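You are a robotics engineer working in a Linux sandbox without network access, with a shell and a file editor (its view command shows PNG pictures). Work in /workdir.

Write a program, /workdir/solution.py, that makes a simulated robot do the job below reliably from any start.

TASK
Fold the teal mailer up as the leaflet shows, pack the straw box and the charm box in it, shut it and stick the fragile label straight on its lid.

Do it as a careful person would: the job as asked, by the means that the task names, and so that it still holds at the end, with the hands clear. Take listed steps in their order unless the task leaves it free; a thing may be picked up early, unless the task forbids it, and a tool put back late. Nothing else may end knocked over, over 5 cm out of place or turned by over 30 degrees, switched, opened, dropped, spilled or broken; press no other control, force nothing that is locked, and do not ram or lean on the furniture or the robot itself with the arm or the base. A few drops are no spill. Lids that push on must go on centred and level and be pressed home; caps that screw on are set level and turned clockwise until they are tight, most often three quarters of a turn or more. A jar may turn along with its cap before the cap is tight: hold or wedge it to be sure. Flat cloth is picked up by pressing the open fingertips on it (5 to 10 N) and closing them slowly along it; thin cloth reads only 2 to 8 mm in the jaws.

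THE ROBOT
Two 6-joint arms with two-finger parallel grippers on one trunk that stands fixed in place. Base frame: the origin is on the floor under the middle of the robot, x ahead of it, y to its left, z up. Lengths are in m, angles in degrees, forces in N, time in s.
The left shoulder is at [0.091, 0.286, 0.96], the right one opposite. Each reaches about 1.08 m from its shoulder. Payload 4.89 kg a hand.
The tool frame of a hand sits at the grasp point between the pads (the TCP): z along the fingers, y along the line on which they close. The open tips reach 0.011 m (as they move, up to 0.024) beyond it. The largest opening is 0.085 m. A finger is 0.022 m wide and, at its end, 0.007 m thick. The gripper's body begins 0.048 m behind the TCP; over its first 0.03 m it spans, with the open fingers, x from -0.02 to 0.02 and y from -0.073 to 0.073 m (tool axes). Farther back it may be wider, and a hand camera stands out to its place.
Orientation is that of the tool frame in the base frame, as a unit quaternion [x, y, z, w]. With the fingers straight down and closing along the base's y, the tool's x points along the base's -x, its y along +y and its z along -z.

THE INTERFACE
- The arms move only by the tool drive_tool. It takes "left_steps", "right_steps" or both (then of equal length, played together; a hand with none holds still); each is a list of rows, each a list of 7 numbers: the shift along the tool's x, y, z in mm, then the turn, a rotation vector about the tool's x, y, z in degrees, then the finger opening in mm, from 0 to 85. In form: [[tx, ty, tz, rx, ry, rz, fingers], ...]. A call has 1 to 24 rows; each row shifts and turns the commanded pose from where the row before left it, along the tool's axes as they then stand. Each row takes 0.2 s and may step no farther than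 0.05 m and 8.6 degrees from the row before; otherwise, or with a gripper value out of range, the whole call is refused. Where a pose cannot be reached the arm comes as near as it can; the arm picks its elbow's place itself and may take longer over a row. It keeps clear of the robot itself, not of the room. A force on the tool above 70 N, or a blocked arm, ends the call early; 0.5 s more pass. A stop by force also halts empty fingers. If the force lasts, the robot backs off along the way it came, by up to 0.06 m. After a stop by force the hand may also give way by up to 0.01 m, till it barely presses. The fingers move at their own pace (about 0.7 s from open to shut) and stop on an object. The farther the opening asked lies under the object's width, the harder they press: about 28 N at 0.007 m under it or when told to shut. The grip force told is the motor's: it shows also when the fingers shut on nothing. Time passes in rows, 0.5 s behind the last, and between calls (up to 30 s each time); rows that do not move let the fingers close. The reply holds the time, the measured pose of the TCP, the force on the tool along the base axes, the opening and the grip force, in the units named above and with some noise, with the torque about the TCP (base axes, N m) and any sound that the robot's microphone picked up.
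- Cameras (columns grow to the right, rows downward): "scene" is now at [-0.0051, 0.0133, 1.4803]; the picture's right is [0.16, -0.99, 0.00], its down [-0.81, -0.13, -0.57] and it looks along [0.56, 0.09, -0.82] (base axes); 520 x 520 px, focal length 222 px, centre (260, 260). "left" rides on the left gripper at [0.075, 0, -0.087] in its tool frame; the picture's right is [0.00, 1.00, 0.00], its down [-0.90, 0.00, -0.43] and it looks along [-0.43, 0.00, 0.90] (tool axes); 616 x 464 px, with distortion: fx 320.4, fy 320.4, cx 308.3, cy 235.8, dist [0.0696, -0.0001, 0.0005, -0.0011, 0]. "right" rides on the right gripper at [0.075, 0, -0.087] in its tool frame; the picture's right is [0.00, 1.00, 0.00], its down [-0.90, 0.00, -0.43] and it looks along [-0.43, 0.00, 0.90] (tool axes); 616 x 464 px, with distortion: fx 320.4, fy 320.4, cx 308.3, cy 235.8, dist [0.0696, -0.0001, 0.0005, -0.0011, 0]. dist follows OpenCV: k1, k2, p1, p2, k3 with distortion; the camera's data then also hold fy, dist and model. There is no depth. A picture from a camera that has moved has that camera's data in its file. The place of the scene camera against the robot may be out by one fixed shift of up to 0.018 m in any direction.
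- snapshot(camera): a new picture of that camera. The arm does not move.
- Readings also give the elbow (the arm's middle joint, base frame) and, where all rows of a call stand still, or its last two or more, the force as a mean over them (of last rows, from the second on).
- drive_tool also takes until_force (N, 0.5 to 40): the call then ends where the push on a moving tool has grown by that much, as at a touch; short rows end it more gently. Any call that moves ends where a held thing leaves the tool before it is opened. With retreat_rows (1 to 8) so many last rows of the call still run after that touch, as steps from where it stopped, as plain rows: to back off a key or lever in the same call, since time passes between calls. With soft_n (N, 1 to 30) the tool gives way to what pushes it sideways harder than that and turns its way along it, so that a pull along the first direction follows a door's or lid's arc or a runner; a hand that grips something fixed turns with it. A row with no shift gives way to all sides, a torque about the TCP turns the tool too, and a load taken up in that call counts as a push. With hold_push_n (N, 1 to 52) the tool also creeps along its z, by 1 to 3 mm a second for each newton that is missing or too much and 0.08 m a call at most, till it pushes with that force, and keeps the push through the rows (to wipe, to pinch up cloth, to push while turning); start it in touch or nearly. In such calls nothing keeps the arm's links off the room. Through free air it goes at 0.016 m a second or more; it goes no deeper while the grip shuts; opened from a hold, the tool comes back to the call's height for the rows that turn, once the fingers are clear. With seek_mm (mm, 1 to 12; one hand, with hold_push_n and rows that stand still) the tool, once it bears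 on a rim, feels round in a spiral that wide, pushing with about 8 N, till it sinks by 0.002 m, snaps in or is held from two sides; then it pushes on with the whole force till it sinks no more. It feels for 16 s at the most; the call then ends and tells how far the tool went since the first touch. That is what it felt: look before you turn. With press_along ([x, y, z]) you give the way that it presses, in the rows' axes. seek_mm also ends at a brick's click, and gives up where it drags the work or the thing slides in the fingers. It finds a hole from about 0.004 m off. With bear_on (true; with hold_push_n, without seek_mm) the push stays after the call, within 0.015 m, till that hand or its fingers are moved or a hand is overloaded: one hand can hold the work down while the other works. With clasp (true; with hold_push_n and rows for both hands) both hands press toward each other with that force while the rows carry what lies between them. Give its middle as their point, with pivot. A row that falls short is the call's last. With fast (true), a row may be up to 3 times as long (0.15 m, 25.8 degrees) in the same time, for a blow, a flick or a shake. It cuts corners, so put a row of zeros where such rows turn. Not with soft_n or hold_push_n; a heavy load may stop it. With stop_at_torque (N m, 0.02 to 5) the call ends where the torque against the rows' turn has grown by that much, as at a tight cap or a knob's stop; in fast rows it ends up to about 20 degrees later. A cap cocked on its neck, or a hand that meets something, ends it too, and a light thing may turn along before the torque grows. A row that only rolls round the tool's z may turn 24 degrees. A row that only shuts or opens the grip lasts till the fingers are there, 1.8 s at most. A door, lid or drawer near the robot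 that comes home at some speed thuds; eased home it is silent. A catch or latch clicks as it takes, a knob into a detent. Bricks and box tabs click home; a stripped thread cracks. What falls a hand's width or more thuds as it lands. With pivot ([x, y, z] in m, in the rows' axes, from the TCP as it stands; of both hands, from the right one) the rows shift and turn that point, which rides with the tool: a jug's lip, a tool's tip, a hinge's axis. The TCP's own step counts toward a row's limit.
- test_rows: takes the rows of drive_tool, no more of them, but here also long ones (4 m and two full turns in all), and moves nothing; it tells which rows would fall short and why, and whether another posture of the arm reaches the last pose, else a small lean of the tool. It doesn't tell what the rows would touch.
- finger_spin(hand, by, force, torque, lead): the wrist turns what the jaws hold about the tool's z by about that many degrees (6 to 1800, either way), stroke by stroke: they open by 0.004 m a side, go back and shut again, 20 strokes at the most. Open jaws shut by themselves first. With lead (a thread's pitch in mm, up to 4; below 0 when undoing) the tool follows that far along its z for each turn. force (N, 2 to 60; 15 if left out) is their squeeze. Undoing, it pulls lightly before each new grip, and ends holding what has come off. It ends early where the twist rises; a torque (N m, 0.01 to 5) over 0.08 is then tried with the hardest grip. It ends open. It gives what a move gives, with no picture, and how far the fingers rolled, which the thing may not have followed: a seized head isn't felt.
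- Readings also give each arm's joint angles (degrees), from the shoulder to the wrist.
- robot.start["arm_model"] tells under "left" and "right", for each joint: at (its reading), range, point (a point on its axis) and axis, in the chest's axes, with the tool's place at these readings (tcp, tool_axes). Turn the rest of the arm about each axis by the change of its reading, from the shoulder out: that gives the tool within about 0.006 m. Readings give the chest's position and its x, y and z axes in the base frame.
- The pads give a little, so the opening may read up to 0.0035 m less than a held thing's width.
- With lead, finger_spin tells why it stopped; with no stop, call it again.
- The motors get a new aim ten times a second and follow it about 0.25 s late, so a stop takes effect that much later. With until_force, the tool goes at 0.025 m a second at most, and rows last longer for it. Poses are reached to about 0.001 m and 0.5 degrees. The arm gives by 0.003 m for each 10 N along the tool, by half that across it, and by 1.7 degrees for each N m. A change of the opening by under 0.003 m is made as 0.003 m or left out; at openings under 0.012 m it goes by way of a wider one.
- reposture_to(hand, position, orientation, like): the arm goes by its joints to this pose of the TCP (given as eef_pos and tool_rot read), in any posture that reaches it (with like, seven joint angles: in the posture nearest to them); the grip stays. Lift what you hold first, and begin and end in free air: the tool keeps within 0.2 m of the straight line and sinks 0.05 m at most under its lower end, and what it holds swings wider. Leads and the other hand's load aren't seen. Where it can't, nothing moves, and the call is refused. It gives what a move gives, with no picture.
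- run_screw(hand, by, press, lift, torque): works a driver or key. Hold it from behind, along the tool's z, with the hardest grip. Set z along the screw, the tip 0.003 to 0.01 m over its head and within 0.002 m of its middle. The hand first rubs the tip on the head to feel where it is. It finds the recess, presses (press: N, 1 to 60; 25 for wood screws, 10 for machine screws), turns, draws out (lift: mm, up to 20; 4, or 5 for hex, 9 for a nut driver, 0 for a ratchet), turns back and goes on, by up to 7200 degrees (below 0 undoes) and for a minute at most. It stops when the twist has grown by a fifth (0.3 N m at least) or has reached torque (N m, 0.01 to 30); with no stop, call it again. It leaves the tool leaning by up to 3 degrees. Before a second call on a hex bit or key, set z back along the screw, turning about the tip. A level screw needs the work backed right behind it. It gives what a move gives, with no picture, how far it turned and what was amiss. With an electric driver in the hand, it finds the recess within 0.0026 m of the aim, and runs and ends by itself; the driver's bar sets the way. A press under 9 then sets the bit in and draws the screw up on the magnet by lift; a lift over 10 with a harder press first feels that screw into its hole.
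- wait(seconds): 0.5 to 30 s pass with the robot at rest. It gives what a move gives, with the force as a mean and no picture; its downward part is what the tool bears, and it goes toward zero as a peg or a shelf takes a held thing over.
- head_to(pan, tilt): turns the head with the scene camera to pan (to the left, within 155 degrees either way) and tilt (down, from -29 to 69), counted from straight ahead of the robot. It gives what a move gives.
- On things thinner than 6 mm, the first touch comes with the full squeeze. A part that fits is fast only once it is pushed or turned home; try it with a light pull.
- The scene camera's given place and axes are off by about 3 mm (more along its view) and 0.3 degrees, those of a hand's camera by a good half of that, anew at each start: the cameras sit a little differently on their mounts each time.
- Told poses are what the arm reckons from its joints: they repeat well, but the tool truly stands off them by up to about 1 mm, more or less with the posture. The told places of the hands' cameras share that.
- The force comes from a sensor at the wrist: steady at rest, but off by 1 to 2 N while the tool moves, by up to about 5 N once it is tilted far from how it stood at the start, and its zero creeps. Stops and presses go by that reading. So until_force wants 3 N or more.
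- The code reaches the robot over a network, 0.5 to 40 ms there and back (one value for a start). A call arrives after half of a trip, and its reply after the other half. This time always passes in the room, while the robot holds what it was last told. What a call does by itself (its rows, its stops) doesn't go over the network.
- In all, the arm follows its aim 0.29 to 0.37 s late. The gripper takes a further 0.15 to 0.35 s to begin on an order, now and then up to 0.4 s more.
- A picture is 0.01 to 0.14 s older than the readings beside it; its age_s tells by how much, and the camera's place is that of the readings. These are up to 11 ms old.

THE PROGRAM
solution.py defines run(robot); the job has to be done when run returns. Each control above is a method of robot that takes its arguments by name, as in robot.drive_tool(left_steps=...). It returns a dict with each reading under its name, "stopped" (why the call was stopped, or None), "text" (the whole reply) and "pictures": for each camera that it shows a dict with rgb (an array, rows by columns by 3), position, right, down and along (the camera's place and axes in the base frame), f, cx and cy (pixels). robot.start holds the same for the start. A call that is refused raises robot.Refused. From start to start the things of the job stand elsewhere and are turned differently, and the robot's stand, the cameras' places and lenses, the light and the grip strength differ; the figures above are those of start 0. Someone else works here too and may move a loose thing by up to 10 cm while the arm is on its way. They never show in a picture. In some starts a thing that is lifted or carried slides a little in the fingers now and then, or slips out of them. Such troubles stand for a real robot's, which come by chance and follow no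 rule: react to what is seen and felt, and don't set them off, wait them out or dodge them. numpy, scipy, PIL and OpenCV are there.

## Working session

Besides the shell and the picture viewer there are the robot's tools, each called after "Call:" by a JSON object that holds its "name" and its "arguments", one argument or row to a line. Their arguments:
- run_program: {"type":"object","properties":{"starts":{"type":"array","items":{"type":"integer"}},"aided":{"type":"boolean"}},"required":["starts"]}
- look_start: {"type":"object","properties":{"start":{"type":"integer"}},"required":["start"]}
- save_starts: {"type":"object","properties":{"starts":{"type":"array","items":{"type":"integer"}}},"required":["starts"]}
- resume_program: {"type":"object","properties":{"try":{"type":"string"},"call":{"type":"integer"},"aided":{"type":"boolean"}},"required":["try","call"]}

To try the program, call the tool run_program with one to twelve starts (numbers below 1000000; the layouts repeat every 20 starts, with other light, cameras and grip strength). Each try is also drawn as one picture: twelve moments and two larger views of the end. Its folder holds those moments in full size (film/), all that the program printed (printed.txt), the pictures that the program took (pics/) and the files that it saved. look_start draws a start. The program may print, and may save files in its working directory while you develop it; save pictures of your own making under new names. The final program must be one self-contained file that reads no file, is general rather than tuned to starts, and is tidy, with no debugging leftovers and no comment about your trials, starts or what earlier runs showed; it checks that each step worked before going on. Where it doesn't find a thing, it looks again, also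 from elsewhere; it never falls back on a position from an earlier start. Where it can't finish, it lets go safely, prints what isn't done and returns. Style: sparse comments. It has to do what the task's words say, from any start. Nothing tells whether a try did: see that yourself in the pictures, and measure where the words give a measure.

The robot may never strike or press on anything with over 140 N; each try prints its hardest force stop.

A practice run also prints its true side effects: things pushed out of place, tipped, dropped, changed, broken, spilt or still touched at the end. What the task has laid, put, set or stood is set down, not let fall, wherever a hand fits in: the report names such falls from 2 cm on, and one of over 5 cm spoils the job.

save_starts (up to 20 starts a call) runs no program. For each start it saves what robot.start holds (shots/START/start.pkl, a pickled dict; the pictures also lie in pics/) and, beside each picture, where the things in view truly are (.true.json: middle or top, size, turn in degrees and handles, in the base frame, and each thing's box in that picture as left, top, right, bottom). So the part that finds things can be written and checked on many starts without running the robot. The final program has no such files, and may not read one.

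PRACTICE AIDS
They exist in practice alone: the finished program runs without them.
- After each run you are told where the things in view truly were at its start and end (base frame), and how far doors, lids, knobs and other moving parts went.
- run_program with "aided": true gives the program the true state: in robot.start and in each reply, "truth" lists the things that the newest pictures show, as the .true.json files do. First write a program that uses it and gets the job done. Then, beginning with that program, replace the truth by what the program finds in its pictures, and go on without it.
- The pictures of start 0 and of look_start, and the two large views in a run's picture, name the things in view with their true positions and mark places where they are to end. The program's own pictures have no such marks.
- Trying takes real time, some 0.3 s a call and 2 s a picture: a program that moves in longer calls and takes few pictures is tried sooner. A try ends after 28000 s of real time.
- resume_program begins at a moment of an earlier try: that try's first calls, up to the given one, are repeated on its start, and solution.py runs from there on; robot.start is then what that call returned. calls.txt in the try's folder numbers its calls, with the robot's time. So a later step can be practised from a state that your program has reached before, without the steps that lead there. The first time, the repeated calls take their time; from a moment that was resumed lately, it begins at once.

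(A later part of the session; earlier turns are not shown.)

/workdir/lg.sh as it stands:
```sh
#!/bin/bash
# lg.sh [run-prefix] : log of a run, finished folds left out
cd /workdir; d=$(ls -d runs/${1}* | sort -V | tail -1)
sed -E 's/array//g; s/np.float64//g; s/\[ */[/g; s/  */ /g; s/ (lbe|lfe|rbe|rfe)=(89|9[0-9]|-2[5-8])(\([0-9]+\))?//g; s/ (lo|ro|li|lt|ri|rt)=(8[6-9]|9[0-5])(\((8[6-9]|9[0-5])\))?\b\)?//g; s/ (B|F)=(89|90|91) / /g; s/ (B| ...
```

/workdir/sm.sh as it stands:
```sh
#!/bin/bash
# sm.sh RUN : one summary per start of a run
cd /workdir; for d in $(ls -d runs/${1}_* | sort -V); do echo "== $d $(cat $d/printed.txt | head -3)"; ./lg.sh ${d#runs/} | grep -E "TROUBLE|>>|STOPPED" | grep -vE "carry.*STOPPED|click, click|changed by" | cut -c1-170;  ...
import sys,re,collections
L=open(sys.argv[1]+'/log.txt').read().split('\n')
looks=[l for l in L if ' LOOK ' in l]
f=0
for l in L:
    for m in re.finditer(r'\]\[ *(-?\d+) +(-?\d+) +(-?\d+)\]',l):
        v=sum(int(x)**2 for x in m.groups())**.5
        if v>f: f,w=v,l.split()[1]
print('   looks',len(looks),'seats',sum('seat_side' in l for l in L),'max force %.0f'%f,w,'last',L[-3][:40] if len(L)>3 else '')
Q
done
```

Call:
{"name": "run_program", "arguments": {
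  "starts": [38,33,27,23],
  "aided": true
}}

```text
start 38: the program ran to its end; ended at 628 s after 310 calls; force stops 0; side effects: none; picture: runs/074_start38/film.png
truly, at the start (base frame, m): teal mailer middle [0.67, -0.127, 0.741], turned -109.0 degrees; straw box middle [0.665, 0.253, 0.749], turned -73.0 degrees; teal mailer inside top [0.673, -0.128, 0.743], turned -109.0 degrees; charm box middle [0.771, 0.263, 0.75], turned -84.0 degrees; fragile label middle [0.726, -0.495, 0.815], turned -64.0 degrees; teal mailer right inner wall middle [0.6, -0.327, 0.741], turned to 0.0 degrees (shut 90.0, open 0.0); teal mailer right wall top middle [0.612, -0.294, 0.741], turned to 0.0 degrees (shut 90.0, open 0.0); teal mailer right outer wall middle [0.624, -0.26, 0.741], turned to 0.0 degrees (shut 90.0, open 0.0); teal mailer right front ear middle [0.533, -0.223, 0.741], turned to -0.0 degrees (shut 90.0, open 0.0); teal mailer right back ear middle [0.718, -0.286, 0.741], turned to 0.0 degrees (shut 90.0, open 0.0); label feeder middle [0.76, -0.478, 0.777], turned -64.0 degrees; teal mailer left front ear middle [0.621, 0.033, 0.741], turned to -0.0 degrees (shut 90.0, open 0.0); teal mailer front wall middle [0.576, -0.095, 0.741], turned to 0.0 degrees (shut 90.0, open 0.0); teal mailer right lid wing middle [0.817, -0.306, 0.741], turned to 0.0 degrees (shut 90.0, open 0.0); teal mailer back wall middle [0.763, -0.159, 0.741], turned to -0.0 degrees (shut 90.0, open 0.0); teal mailer left inner wall middle [0.739, 0.074, 0.741], turned to 0.0 degrees (shut 90.0, open 0.0)
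truly, at the end (base frame, m): fragile label middle [0.615, -0.117, 0.806], turned -91.0 degrees; teal mailer right wall top middle [0.613, -0.203, 0.806], turned to 93.3 degrees (shut 90.0, open 0.0); teal mailer left wall top middle [0.622, 0.008, 0.806], turned to 91.5 degrees (shut 90.0, open 0.0); teal mailer right outer wall middle [0.613, -0.206, 0.774], turned to 89.6 degrees (shut 90.0, open 0.0); teal mailer left outer wall middle [0.622, 0.011, 0.774], turned to 89.6 degrees (shut 90.0, open 0.0); teal mailer right lid wing middle [0.614, -0.19, 0.78], turned to 99.5 degrees (shut 90.0, open 0.0); teal mailer left lid wing middle [0.622, -0.004, 0.78], turned to 98.4 degrees (shut 90.0, open 0.0); teal mailer right inner wall middle [0.613, -0.199, 0.774], turned to 86.1 degrees (shut 90.0, open 0.0); teal mailer left inner wall middle [0.622, 0.004, 0.774], turned to 87.9 degrees (shut 90.0, open 0.0); teal mailer lid middle [0.618, -0.097, 0.804], turned to 91.5 degrees (shut 90.0, open 0.0); teal mailer front wall middle [0.551, -0.095, 0.774], turned to 89.4 degrees (shut 90.0, open 0.0); teal mailer tuck flap middle [0.554, -0.095, 0.773], turned to 88.1 degrees (shut 90.0, open 0.0); teal mailer back wall middle [0.683, -0.1, 0.774], turned to 90.6 degrees (shut 90.0, open 0.0); label feeder middle [0.76, -0.478, 0.777], turned -64.0 degrees
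truly, parts that move: teal mailer right inner wall turns from 90 (shut) to 0 (open) degrees: 0 at the start, 0 to 101.3 on the way, 86.1 at the end; teal mailer right wall top turns from 90 (shut) to 0 (open) degrees: 0 at the start, -0.3 to 98.2 on the way, 93.3 at the end; teal mailer right outer wall turns from 90 (shut) to 0 (open) degrees: 0 at the start, -0.1 to 90.5 on the way, 89.6 at the end; teal mailer right front ear turns from 90 (shut) to 0 (open) degrees: -0 at the start, -9.7 to 164.3 on the way, 89.6 at the end; teal mailer right back ear turns from 90 (shut) to 0 (open) degrees: 0 at the start, -60.9 to 166.4 on the way, 89.6 at the end; teal mailer left front ear turns from 90 (shut) to 0 (open) degrees: -0 at the start, -9.7 to 162.3 on the way, 89.6 at the end; teal mailer front wall turns from 90 (shut) to 0 (open) degrees: 0 at the start, 0 to 139.6 on the way, 89.4 at the end; teal mailer right lid wing turns from 90 (shut) to 0 (open) degrees: 0 at the start, 0 to 169 on the way, 99.5 at the end

start 33: the program ran to its end; ended at 723 s after 358 calls; force stops 1, the hardest at 70 N; side effects: none; picture: runs/074_start33/film.png
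truly, at the start (base frame, m): teal mailer middle [0.644, -0.022, 0.741], turned -159.0 degrees; straw box middle [0.623, 0.331, 0.749], turned -102.0 degrees; teal mailer inside top [0.646, -0.026, 0.743], turned -159.0 degrees; charm box middle [0.733, 0.28, 0.75], turned -75.0 degrees; fragile label middle [0.693, -0.417, 0.815], turned -81.0 degrees; teal mailer right back ear middle [0.552, -0.161, 0.741], turned to 0.0 degrees (shut 90.0, open 0.0); teal mailer right lid wing middle [0.6, -0.25, 0.741], turned to 0.0 degrees (shut 90.0, open 0.0); teal mailer right inner wall middle [0.446, -0.097, 0.741], turned to -0.0 degrees (shut 90.0, open 0.0); teal mailer right wall top middle [0.479, -0.085, 0.741], turned to -0.0 degrees (shut 90.0, open 0.0); teal mailer right outer wall middle [0.512, -0.072, 0.741], turned to -0.0 degrees (shut 90.0, open 0.0); teal mailer lid middle [0.713, -0.206, 0.741], turned to 0.0 degrees (shut 90.0, open 0.0); teal mailer back wall middle [0.679, -0.115, 0.741], turned to -0.0 degrees (shut 90.0, open 0.0); teal mailer front wall middle [0.61, 0.07, 0.741], turned to 0.0 degrees (shut 90.0, open 0.0); teal mailer left front ear middle [0.736, 0.117, 0.741], turned to -0.0 degrees (shut 90.0, open 0.0); label feeder middle [0.73, -0.411, 0.777], turned -81.0 degrees; teal mailer tuck flap middle [0.746, -0.294, 0.741], turned to -0.0 degrees (shut 90.0, open 0.0)
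truly, at the end (base frame, m): fragile label middle [0.574, -0.062, 0.806], turned -92.0 degrees; teal mailer right wall top middle [0.57, -0.149, 0.806], turned to 93.1 degrees (shut 90.0, open 0.0); teal mailer left wall top middle [0.579, 0.061, 0.806], turned to 92.0 degrees (shut 90.0, open 0.0); teal mailer right outer wall middle [0.569, -0.153, 0.774], turned to 89.6 degrees (shut 90.0, open 0.0); teal mailer left outer wall middle [0.579, 0.064, 0.774], turned to 89.6 degrees (shut 90.0, open 0.0); teal mailer right lid wing middle [0.57, -0.137, 0.78], turned to 99.3 degrees (shut 90.0, open 0.0); teal mailer right inner wall middle [0.57, -0.146, 0.774], turned to 86.2 degrees (shut 90.0, open 0.0); teal mailer left lid wing middle [0.579, 0.048, 0.78], turned to 99.6 degrees (shut 90.0, open 0.0); teal mailer left inner wall middle [0.579, 0.057, 0.774], turned to 87.3 degrees (shut 90.0, open 0.0); teal mailer lid middle [0.575, -0.044, 0.804], turned to 91.5 degrees (shut 90.0, open 0.0); teal mailer front wall middle [0.507, -0.041, 0.774], turned to 89.4 degrees (shut 90.0, open 0.0); teal mailer tuck flap middle [0.511, -0.042, 0.773], turned to 88.1 degrees (shut 90.0, open 0.0); teal mailer back wall middle [0.64, -0.047, 0.774], turned to 90.6 degrees (shut 90.0, open 0.0); label feeder middle [0.73, -0.411, 0.777], turned -81.0 degrees
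truly, parts that move: teal mailer right back ear turns from 90 (shut) to 0 (open) degrees: 0 at the start, -57 to 165.9 on the way, 89.6 at the end; teal mailer right lid wing turns from 90 (shut) to 0 (open) degrees: 0 at the start, 0 to 168.6 on the way, 99.3 at the end; teal mailer right inner wall turns from 90 (shut) to 0 (open) degrees: -0 at the start, -0 to 111.9 on the way, 86.2 at the end; teal mailer right wall top turns from 90 (shut) to 0 (open) degrees: -0 at the start, -0.3 to 94.5 on the way, 93.1 at the end; teal mailer right outer wall turns from 90 (shut) to 0 (open) degrees: -0 at the start, -0.1 to 90.6 on the way, 89.6 at the end; teal mailer lid turns from 90 (shut) to 0 (open) degrees: 0 at the start, -1.5 to 91.5 on the way, 91.5 at the end; teal mailer back wall turns from 90 (shut) to 0 (open) degrees: -0 at the start, -0 to 156 on the way, 90.6 at the end; teal mailer front wall turns from 90 (shut) to 0 (open) degrees: 0 at the start, 0 to 139.7 on the way, 89.4 at the end

start 27: the program ran to its end; ended at 630 s after 312 calls; force stops 0; side effects: none; picture: runs/074_start27/film.png
truly, at the start (base frame, m): teal mailer middle [0.768, -0.139, 0.741], turned -23.0 degrees; straw box middle [0.66, 0.31, 0.749], turned -90.0 degrees; teal mailer inside top [0.77, -0.135, 0.743], turned -23.0 degrees; charm box middle [0.77, 0.29, 0.75], turned -90.0 degrees; fragile label middle [0.722, -0.41, 0.815], turned -90.0 degrees; label feeder middle [0.76, -0.41, 0.777], turned -90.0 degrees; teal mailer front wall middle [0.73, -0.23, 0.741], turned to 0.0 degrees (shut 90.0, open 0.0); teal mailer left front ear middle [0.606, -0.176, 0.741], turned to -0.0 degrees (shut 90.0, open 0.0); teal mailer left lid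 wing middle [0.733, 0.091, 0.741], turned to 0.0 degrees (shut 90.0, open 0.0); teal mailer left back ear middle [0.682, 0.004, 0.741], turned to 0.0 degrees (shut 90.0, open 0.0); teal mailer left inner wall middle [0.573, -0.056, 0.741], turned to 0.0 degrees (shut 90.0, open 0.0); teal mailer right front ear middle [0.854, -0.281, 0.741], turned to -0.0 degrees (shut 90.0, open 0.0); teal mailer left wall top middle [0.605, -0.07, 0.741], turned to 0.0 degrees (shut 90.0, open 0.0); teal mailer left outer wall middle [0.638, -0.084, 0.741], turned to 0.0 degrees (shut 90.0, open 0.0)
truly, at the end (base frame, m): fragile label middle [0.617, -0.056, 0.806], turned -87.0 degrees; teal mailer right wall top middle [0.621, -0.142, 0.806], turned to 93.0 degrees (shut 90.0, open 0.0); teal mailer left wall top middle [0.613, 0.068, 0.807], turned to 89.9 degrees (shut 90.0, open 0.0); teal mailer right outer wall middle [0.621, -0.146, 0.774], turned to 89.6 degrees (shut 90.0, open 0.0); teal mailer left outer wall middle [0.613, 0.071, 0.774], turned to 89.6 degrees (shut 90.0, open 0.0); teal mailer right lid wing middle [0.621, -0.131, 0.78], turned to 98.4 degrees (shut 90.0, open 0.0); teal mailer left lid wing middle [0.614, 0.056, 0.78], turned to 98.5 degrees (shut 90.0, open 0.0); teal mailer right inner wall middle [0.62, -0.139, 0.774], turned to 86.3 degrees (shut 90.0, open 0.0); teal mailer left inner wall middle [0.613, 0.064, 0.774], turned to 89.5 degrees (shut 90.0, open 0.0); teal mailer lid middle [0.618, -0.037, 0.804], turned to 91.5 degrees (shut 90.0, open 0.0); teal mailer front wall middle [0.55, -0.04, 0.774], turned to 89.4 degrees (shut 90.0, open 0.0); teal mailer tuck flap middle [0.553, -0.04, 0.773], turned to 88.1 degrees (shut 90.0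, open 0.0); teal mailer back wall middle [0.683, -0.035, 0.774], turned to 90.6 degrees (shut 90.0, open 0.0); label feeder middle [0.76, -0.41, 0.777], turned -90.0 degrees
truly, parts that move: teal mailer front wall turns from 90 (shut) to 0 (open) degrees: 0 at the start, 0 to 138.4 on the way, 89.4 at the end; teal mailer left front ear turns from 90 (shut) to 0 (open) degrees: -0 at the start, -7.3 to 163.4 on the way, 89.6 at the end; teal mailer left lid wing turns from 90 (shut) to 0 (open) degrees: 0 at the start, -0.2 to 167.6 on the way, 98.5 at the end; teal mailer left back ear turns from 90 (shut) to 0 (open) degrees: 0 at the start, -62.3 to 165.9 on the way, 89.6 at the end; teal mailer left inner wall turns from 90 (shut) to 0 (open) degrees: 0 at the start, 0 to 113.5 on the way, 89.5 at the end; teal mailer right front ear turns from 90 (shut) to 0 (open) degrees: -0 at the start, -7.3 to 164.7 on the way, 89.6 at the end; teal mailer left wall top turns from 90 (shut) to 0 (open) degrees: 0 at the start, 0 to 93 on the way, 89.9 at the end; teal mailer left outer wall turns from 90 (shut) to 0 (open) degrees: 0 at the start, -0.1 to 90.8 on the way, 89.6 at the end

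start 23: the program ran to its end; ended at 637 s after 308 calls; force stops 0; side effects: none; picture: runs/074_start23/film.png
truly, at the start (base frame, m): teal mailer middle [0.591, 0.001, 0.741], turned -119.0 degrees; straw box middle [0.566, 0.287, 0.749], turned -103.0 degrees; teal mailer inside top [0.594, -0.001, 0.743], turned -119.0 degrees; charm box middle [0.653, 0.298, 0.75], turned -100.0 degrees; fragile label middle [0.638, -0.398, 0.815], turned -97.0 degrees; teal mailer right back ear middle [0.612, -0.164, 0.741], turned to 0.0 degrees (shut 90.0, open 0.0); teal mailer right wall top middle [0.506, -0.154, 0.741], turned to 0.0 degrees (shut 90.0, open 0.0); teal mailer right outer wall middle [0.523, -0.123, 0.741], turned to 0.0 degrees (shut 90.0, open 0.0); teal mailer right inner wall middle [0.489, -0.185, 0.741], turned to 0.0 degrees (shut 90.0, open 0.0); teal mailer right lid wing middle [0.706, -0.2, 0.741], turned to 0.0 degrees (shut 90.0, open 0.0); teal mailer back wall middle [0.678, -0.047, 0.741], turned to -0.0 degrees (shut 90.0, open 0.0); teal mailer right front ear middle [0.44, -0.07, 0.741], turned to -0.0 degrees (shut 90.0, open 0.0); teal mailer left inner wall middle [0.693, 0.187, 0.741], turned to 0.0 degrees (shut 90.0, open 0.0); teal t-shirt middle [0.803, 0.489, 0.772], its own corners (two of the hem, then the upper outer ends) [[0.724, 0.485, 0.741], [0.796, 0.493, 0.741], [0.852, 0.391, 0.741], [0.748, 0.566, 0.741]], the middle of its top edge [0.887, 0.466, 0.745], 20% lying open; teal mailer lid middle [0.763, -0.093, 0.741], turned to 0.0 degrees (shut 90.0, open 0.0); teal mailer left wall top middle [0.676, 0.156, 0.741], turned to 0.0 degrees (shut 90.0, open 0.0)
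truly, at the end (base frame, m): fragile label middle [0.521, -0.079, 0.806], turned -89.0 degrees; teal mailer right wall top middle [0.522, -0.165, 0.806], turned to 93.1 degrees (shut 90.0, open 0.0); teal mailer left wall top middle [0.524, 0.046, 0.806], turned to 92.3 degrees (shut 90.0, open 0.0); teal mailer left outer wall middle [0.524, 0.049, 0.774], turned to 89.6 degrees (shut 90.0, open 0.0); teal mailer right outer wall middle [0.522, -0.168, 0.774], turned to 89.6 degrees (shut 90.0, open 0.0); teal mailer right lid wing middle [0.523, -0.152, 0.78], turned to 99.1 degrees (shut 90.0, open 0.0); teal mailer left lid wing middle [0.525, 0.034, 0.78], turned to 99.0 degrees (shut 90.0, open 0.0); teal mailer left inner wall middle [0.524, 0.042, 0.774], turned to 87.1 degrees (shut 90.0, open 0.0); teal mailer right inner wall middle [0.522, -0.161, 0.774], turned to 86.2 degrees (shut 90.0, open 0.0); teal mailer lid middle [0.524, -0.059, 0.804], turned to 91.5 degrees (shut 90.0, open 0.0); teal mailer front wall middle [0.457, -0.059, 0.774], turned to 89.8 degrees (shut 90.0, open 0.0); teal mailer tuck flap middle [0.46, -0.059, 0.773], turned to 88.1 degrees (shut 90.0, open 0.0); teal mailer back wall middle [0.59, -0.06, 0.774], turned to 90.6 degrees (shut 90.0, open 0.0); label feeder middle [0.676, -0.403, 0.777], turned -97.0 degrees
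truly, parts that move: teal mailer right back ear turns from 90 (shut) to 0 (open) degrees: 0 at the start, -60.6 to 166.8 on the way, 89.6 at the end; teal mailer right wall top turns from 90 (shut) to 0 (open) degrees: 0 at the start, -0.3 to 98.3 on the way, 93.1 at the end; teal mailer right outer wall turns from 90 (shut) to 0 (open) degrees: 0 at the start, -0.1 to 90.6 on the way, 89.6 at the end; teal mailer right inner wall turns from 90 (shut) to 0 (open) degrees: 0 at the start, 0 to 108.3 on the way, 86.2 at the end; teal mailer right lid wing turns from 90 (shut) to 0 (open) degrees: 0 at the start, 0 to 168.2 on the way, 99.1 at the end; teal mailer back wall turns from 90 (shut) to 0 (open) degrees: -0 at the start, -0 to 157 on the way, 90.6 at the end; teal mailer right front ear turns from 90 (shut) to 0 (open) degrees: -0 at the start, -10.2 to 163.8 on the way, 89.6 at the end; teal mailer left inner wall turns from 90 (shut) to 0 (open) degrees: 0 at the start, 0 to 109.7 on the way, 87.1 at the end
```

```bash
cd /workdir && ./sm.sh 074
```

```text
== runs/074_start23 
 >> 149 stopped in row 6 (left hand): the held thing left the tool; the commanded pose is now the measured one
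 >> 186 stopped in row 6 (right hand): the held thing left the tool; the commanded pose is now the measured one
   looks 24 seats 8 max force 31 fold_back:929 last #308 LOOK label_lid:1445 moved [-0.2  0.
== runs/074_start27 
 >> 154 stopped in row 5 (left hand): the held thing left the tool; the commanded pose is now the measured one
 >> 190 stopped in row 6 (right hand): the held thing left the tool; the commanded pose is now the measured one
   looks 24 seats 8 max force 32 fold_back:929 last #312 LOOK label_lid:1445 moved [0.3 0.4]
== runs/074_start33 
 >> 14 stopped in row 13 (right hand): the force on the tool passed its limit at 70 N (the readings are from after the stop); the commanded pose is now the measured on
#14 slide:815 STOPPED | l[-81 -174 0][0 0 0] w0 r[165 127 0][0 -1 0] w0 | [43 -21 2] 25 t0 
#14 TROUBLE Failed('stopped in row 13 (right hand): the force on the tool passed its limit at 70 N (the readings are from after the stop); the commanded pose is now the m
 >> 192 stopped in row 1 (left hand): the held thing left the tool; the commanded pose is now the measured one
 >> 223 stopped in row 6 (right hand): the held thing left the tool; the commanded pose is now the measured one
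 >> 237 stopped in row 10 (right hand): the held thing left the tool; the commanded pose is now the measured one
 >> 241 stopped in row 7 (right hand): the held thing left the tool; the commanded pose is now the measured one
 >> 242 stopped in row 4 (right hand): the held thing left the tool; the commanded pose is now the measured one
 >> 243 stopped in row 3 (right hand): the held thing left the tool; the commanded pose is now the measured one
   looks 28 seats 22 max force 31 fold_back:929 last #358 LOOK label_lid:1445 moved [0.4 0.5]
== runs/074_start38 
 >> 151 stopped in row 5 (left hand): the held thing left the tool; the commanded pose is now the measured one
 >> 157 stopped in row 9 (left hand): the held thing left the tool; the commanded pose is now the measured one
 >> 187 stopped in row 6 (right hand): the held thing left the tool; the commanded pose is now the measured one
 >> 190 stopped in row 5 (right hand): the held thing left the tool; the commanded pose is now the measured one
   looks 24 seats 9 max force 30 fold_back:929 last #310 LOOK label_lid:1445 moved [0.4 0.7]
```

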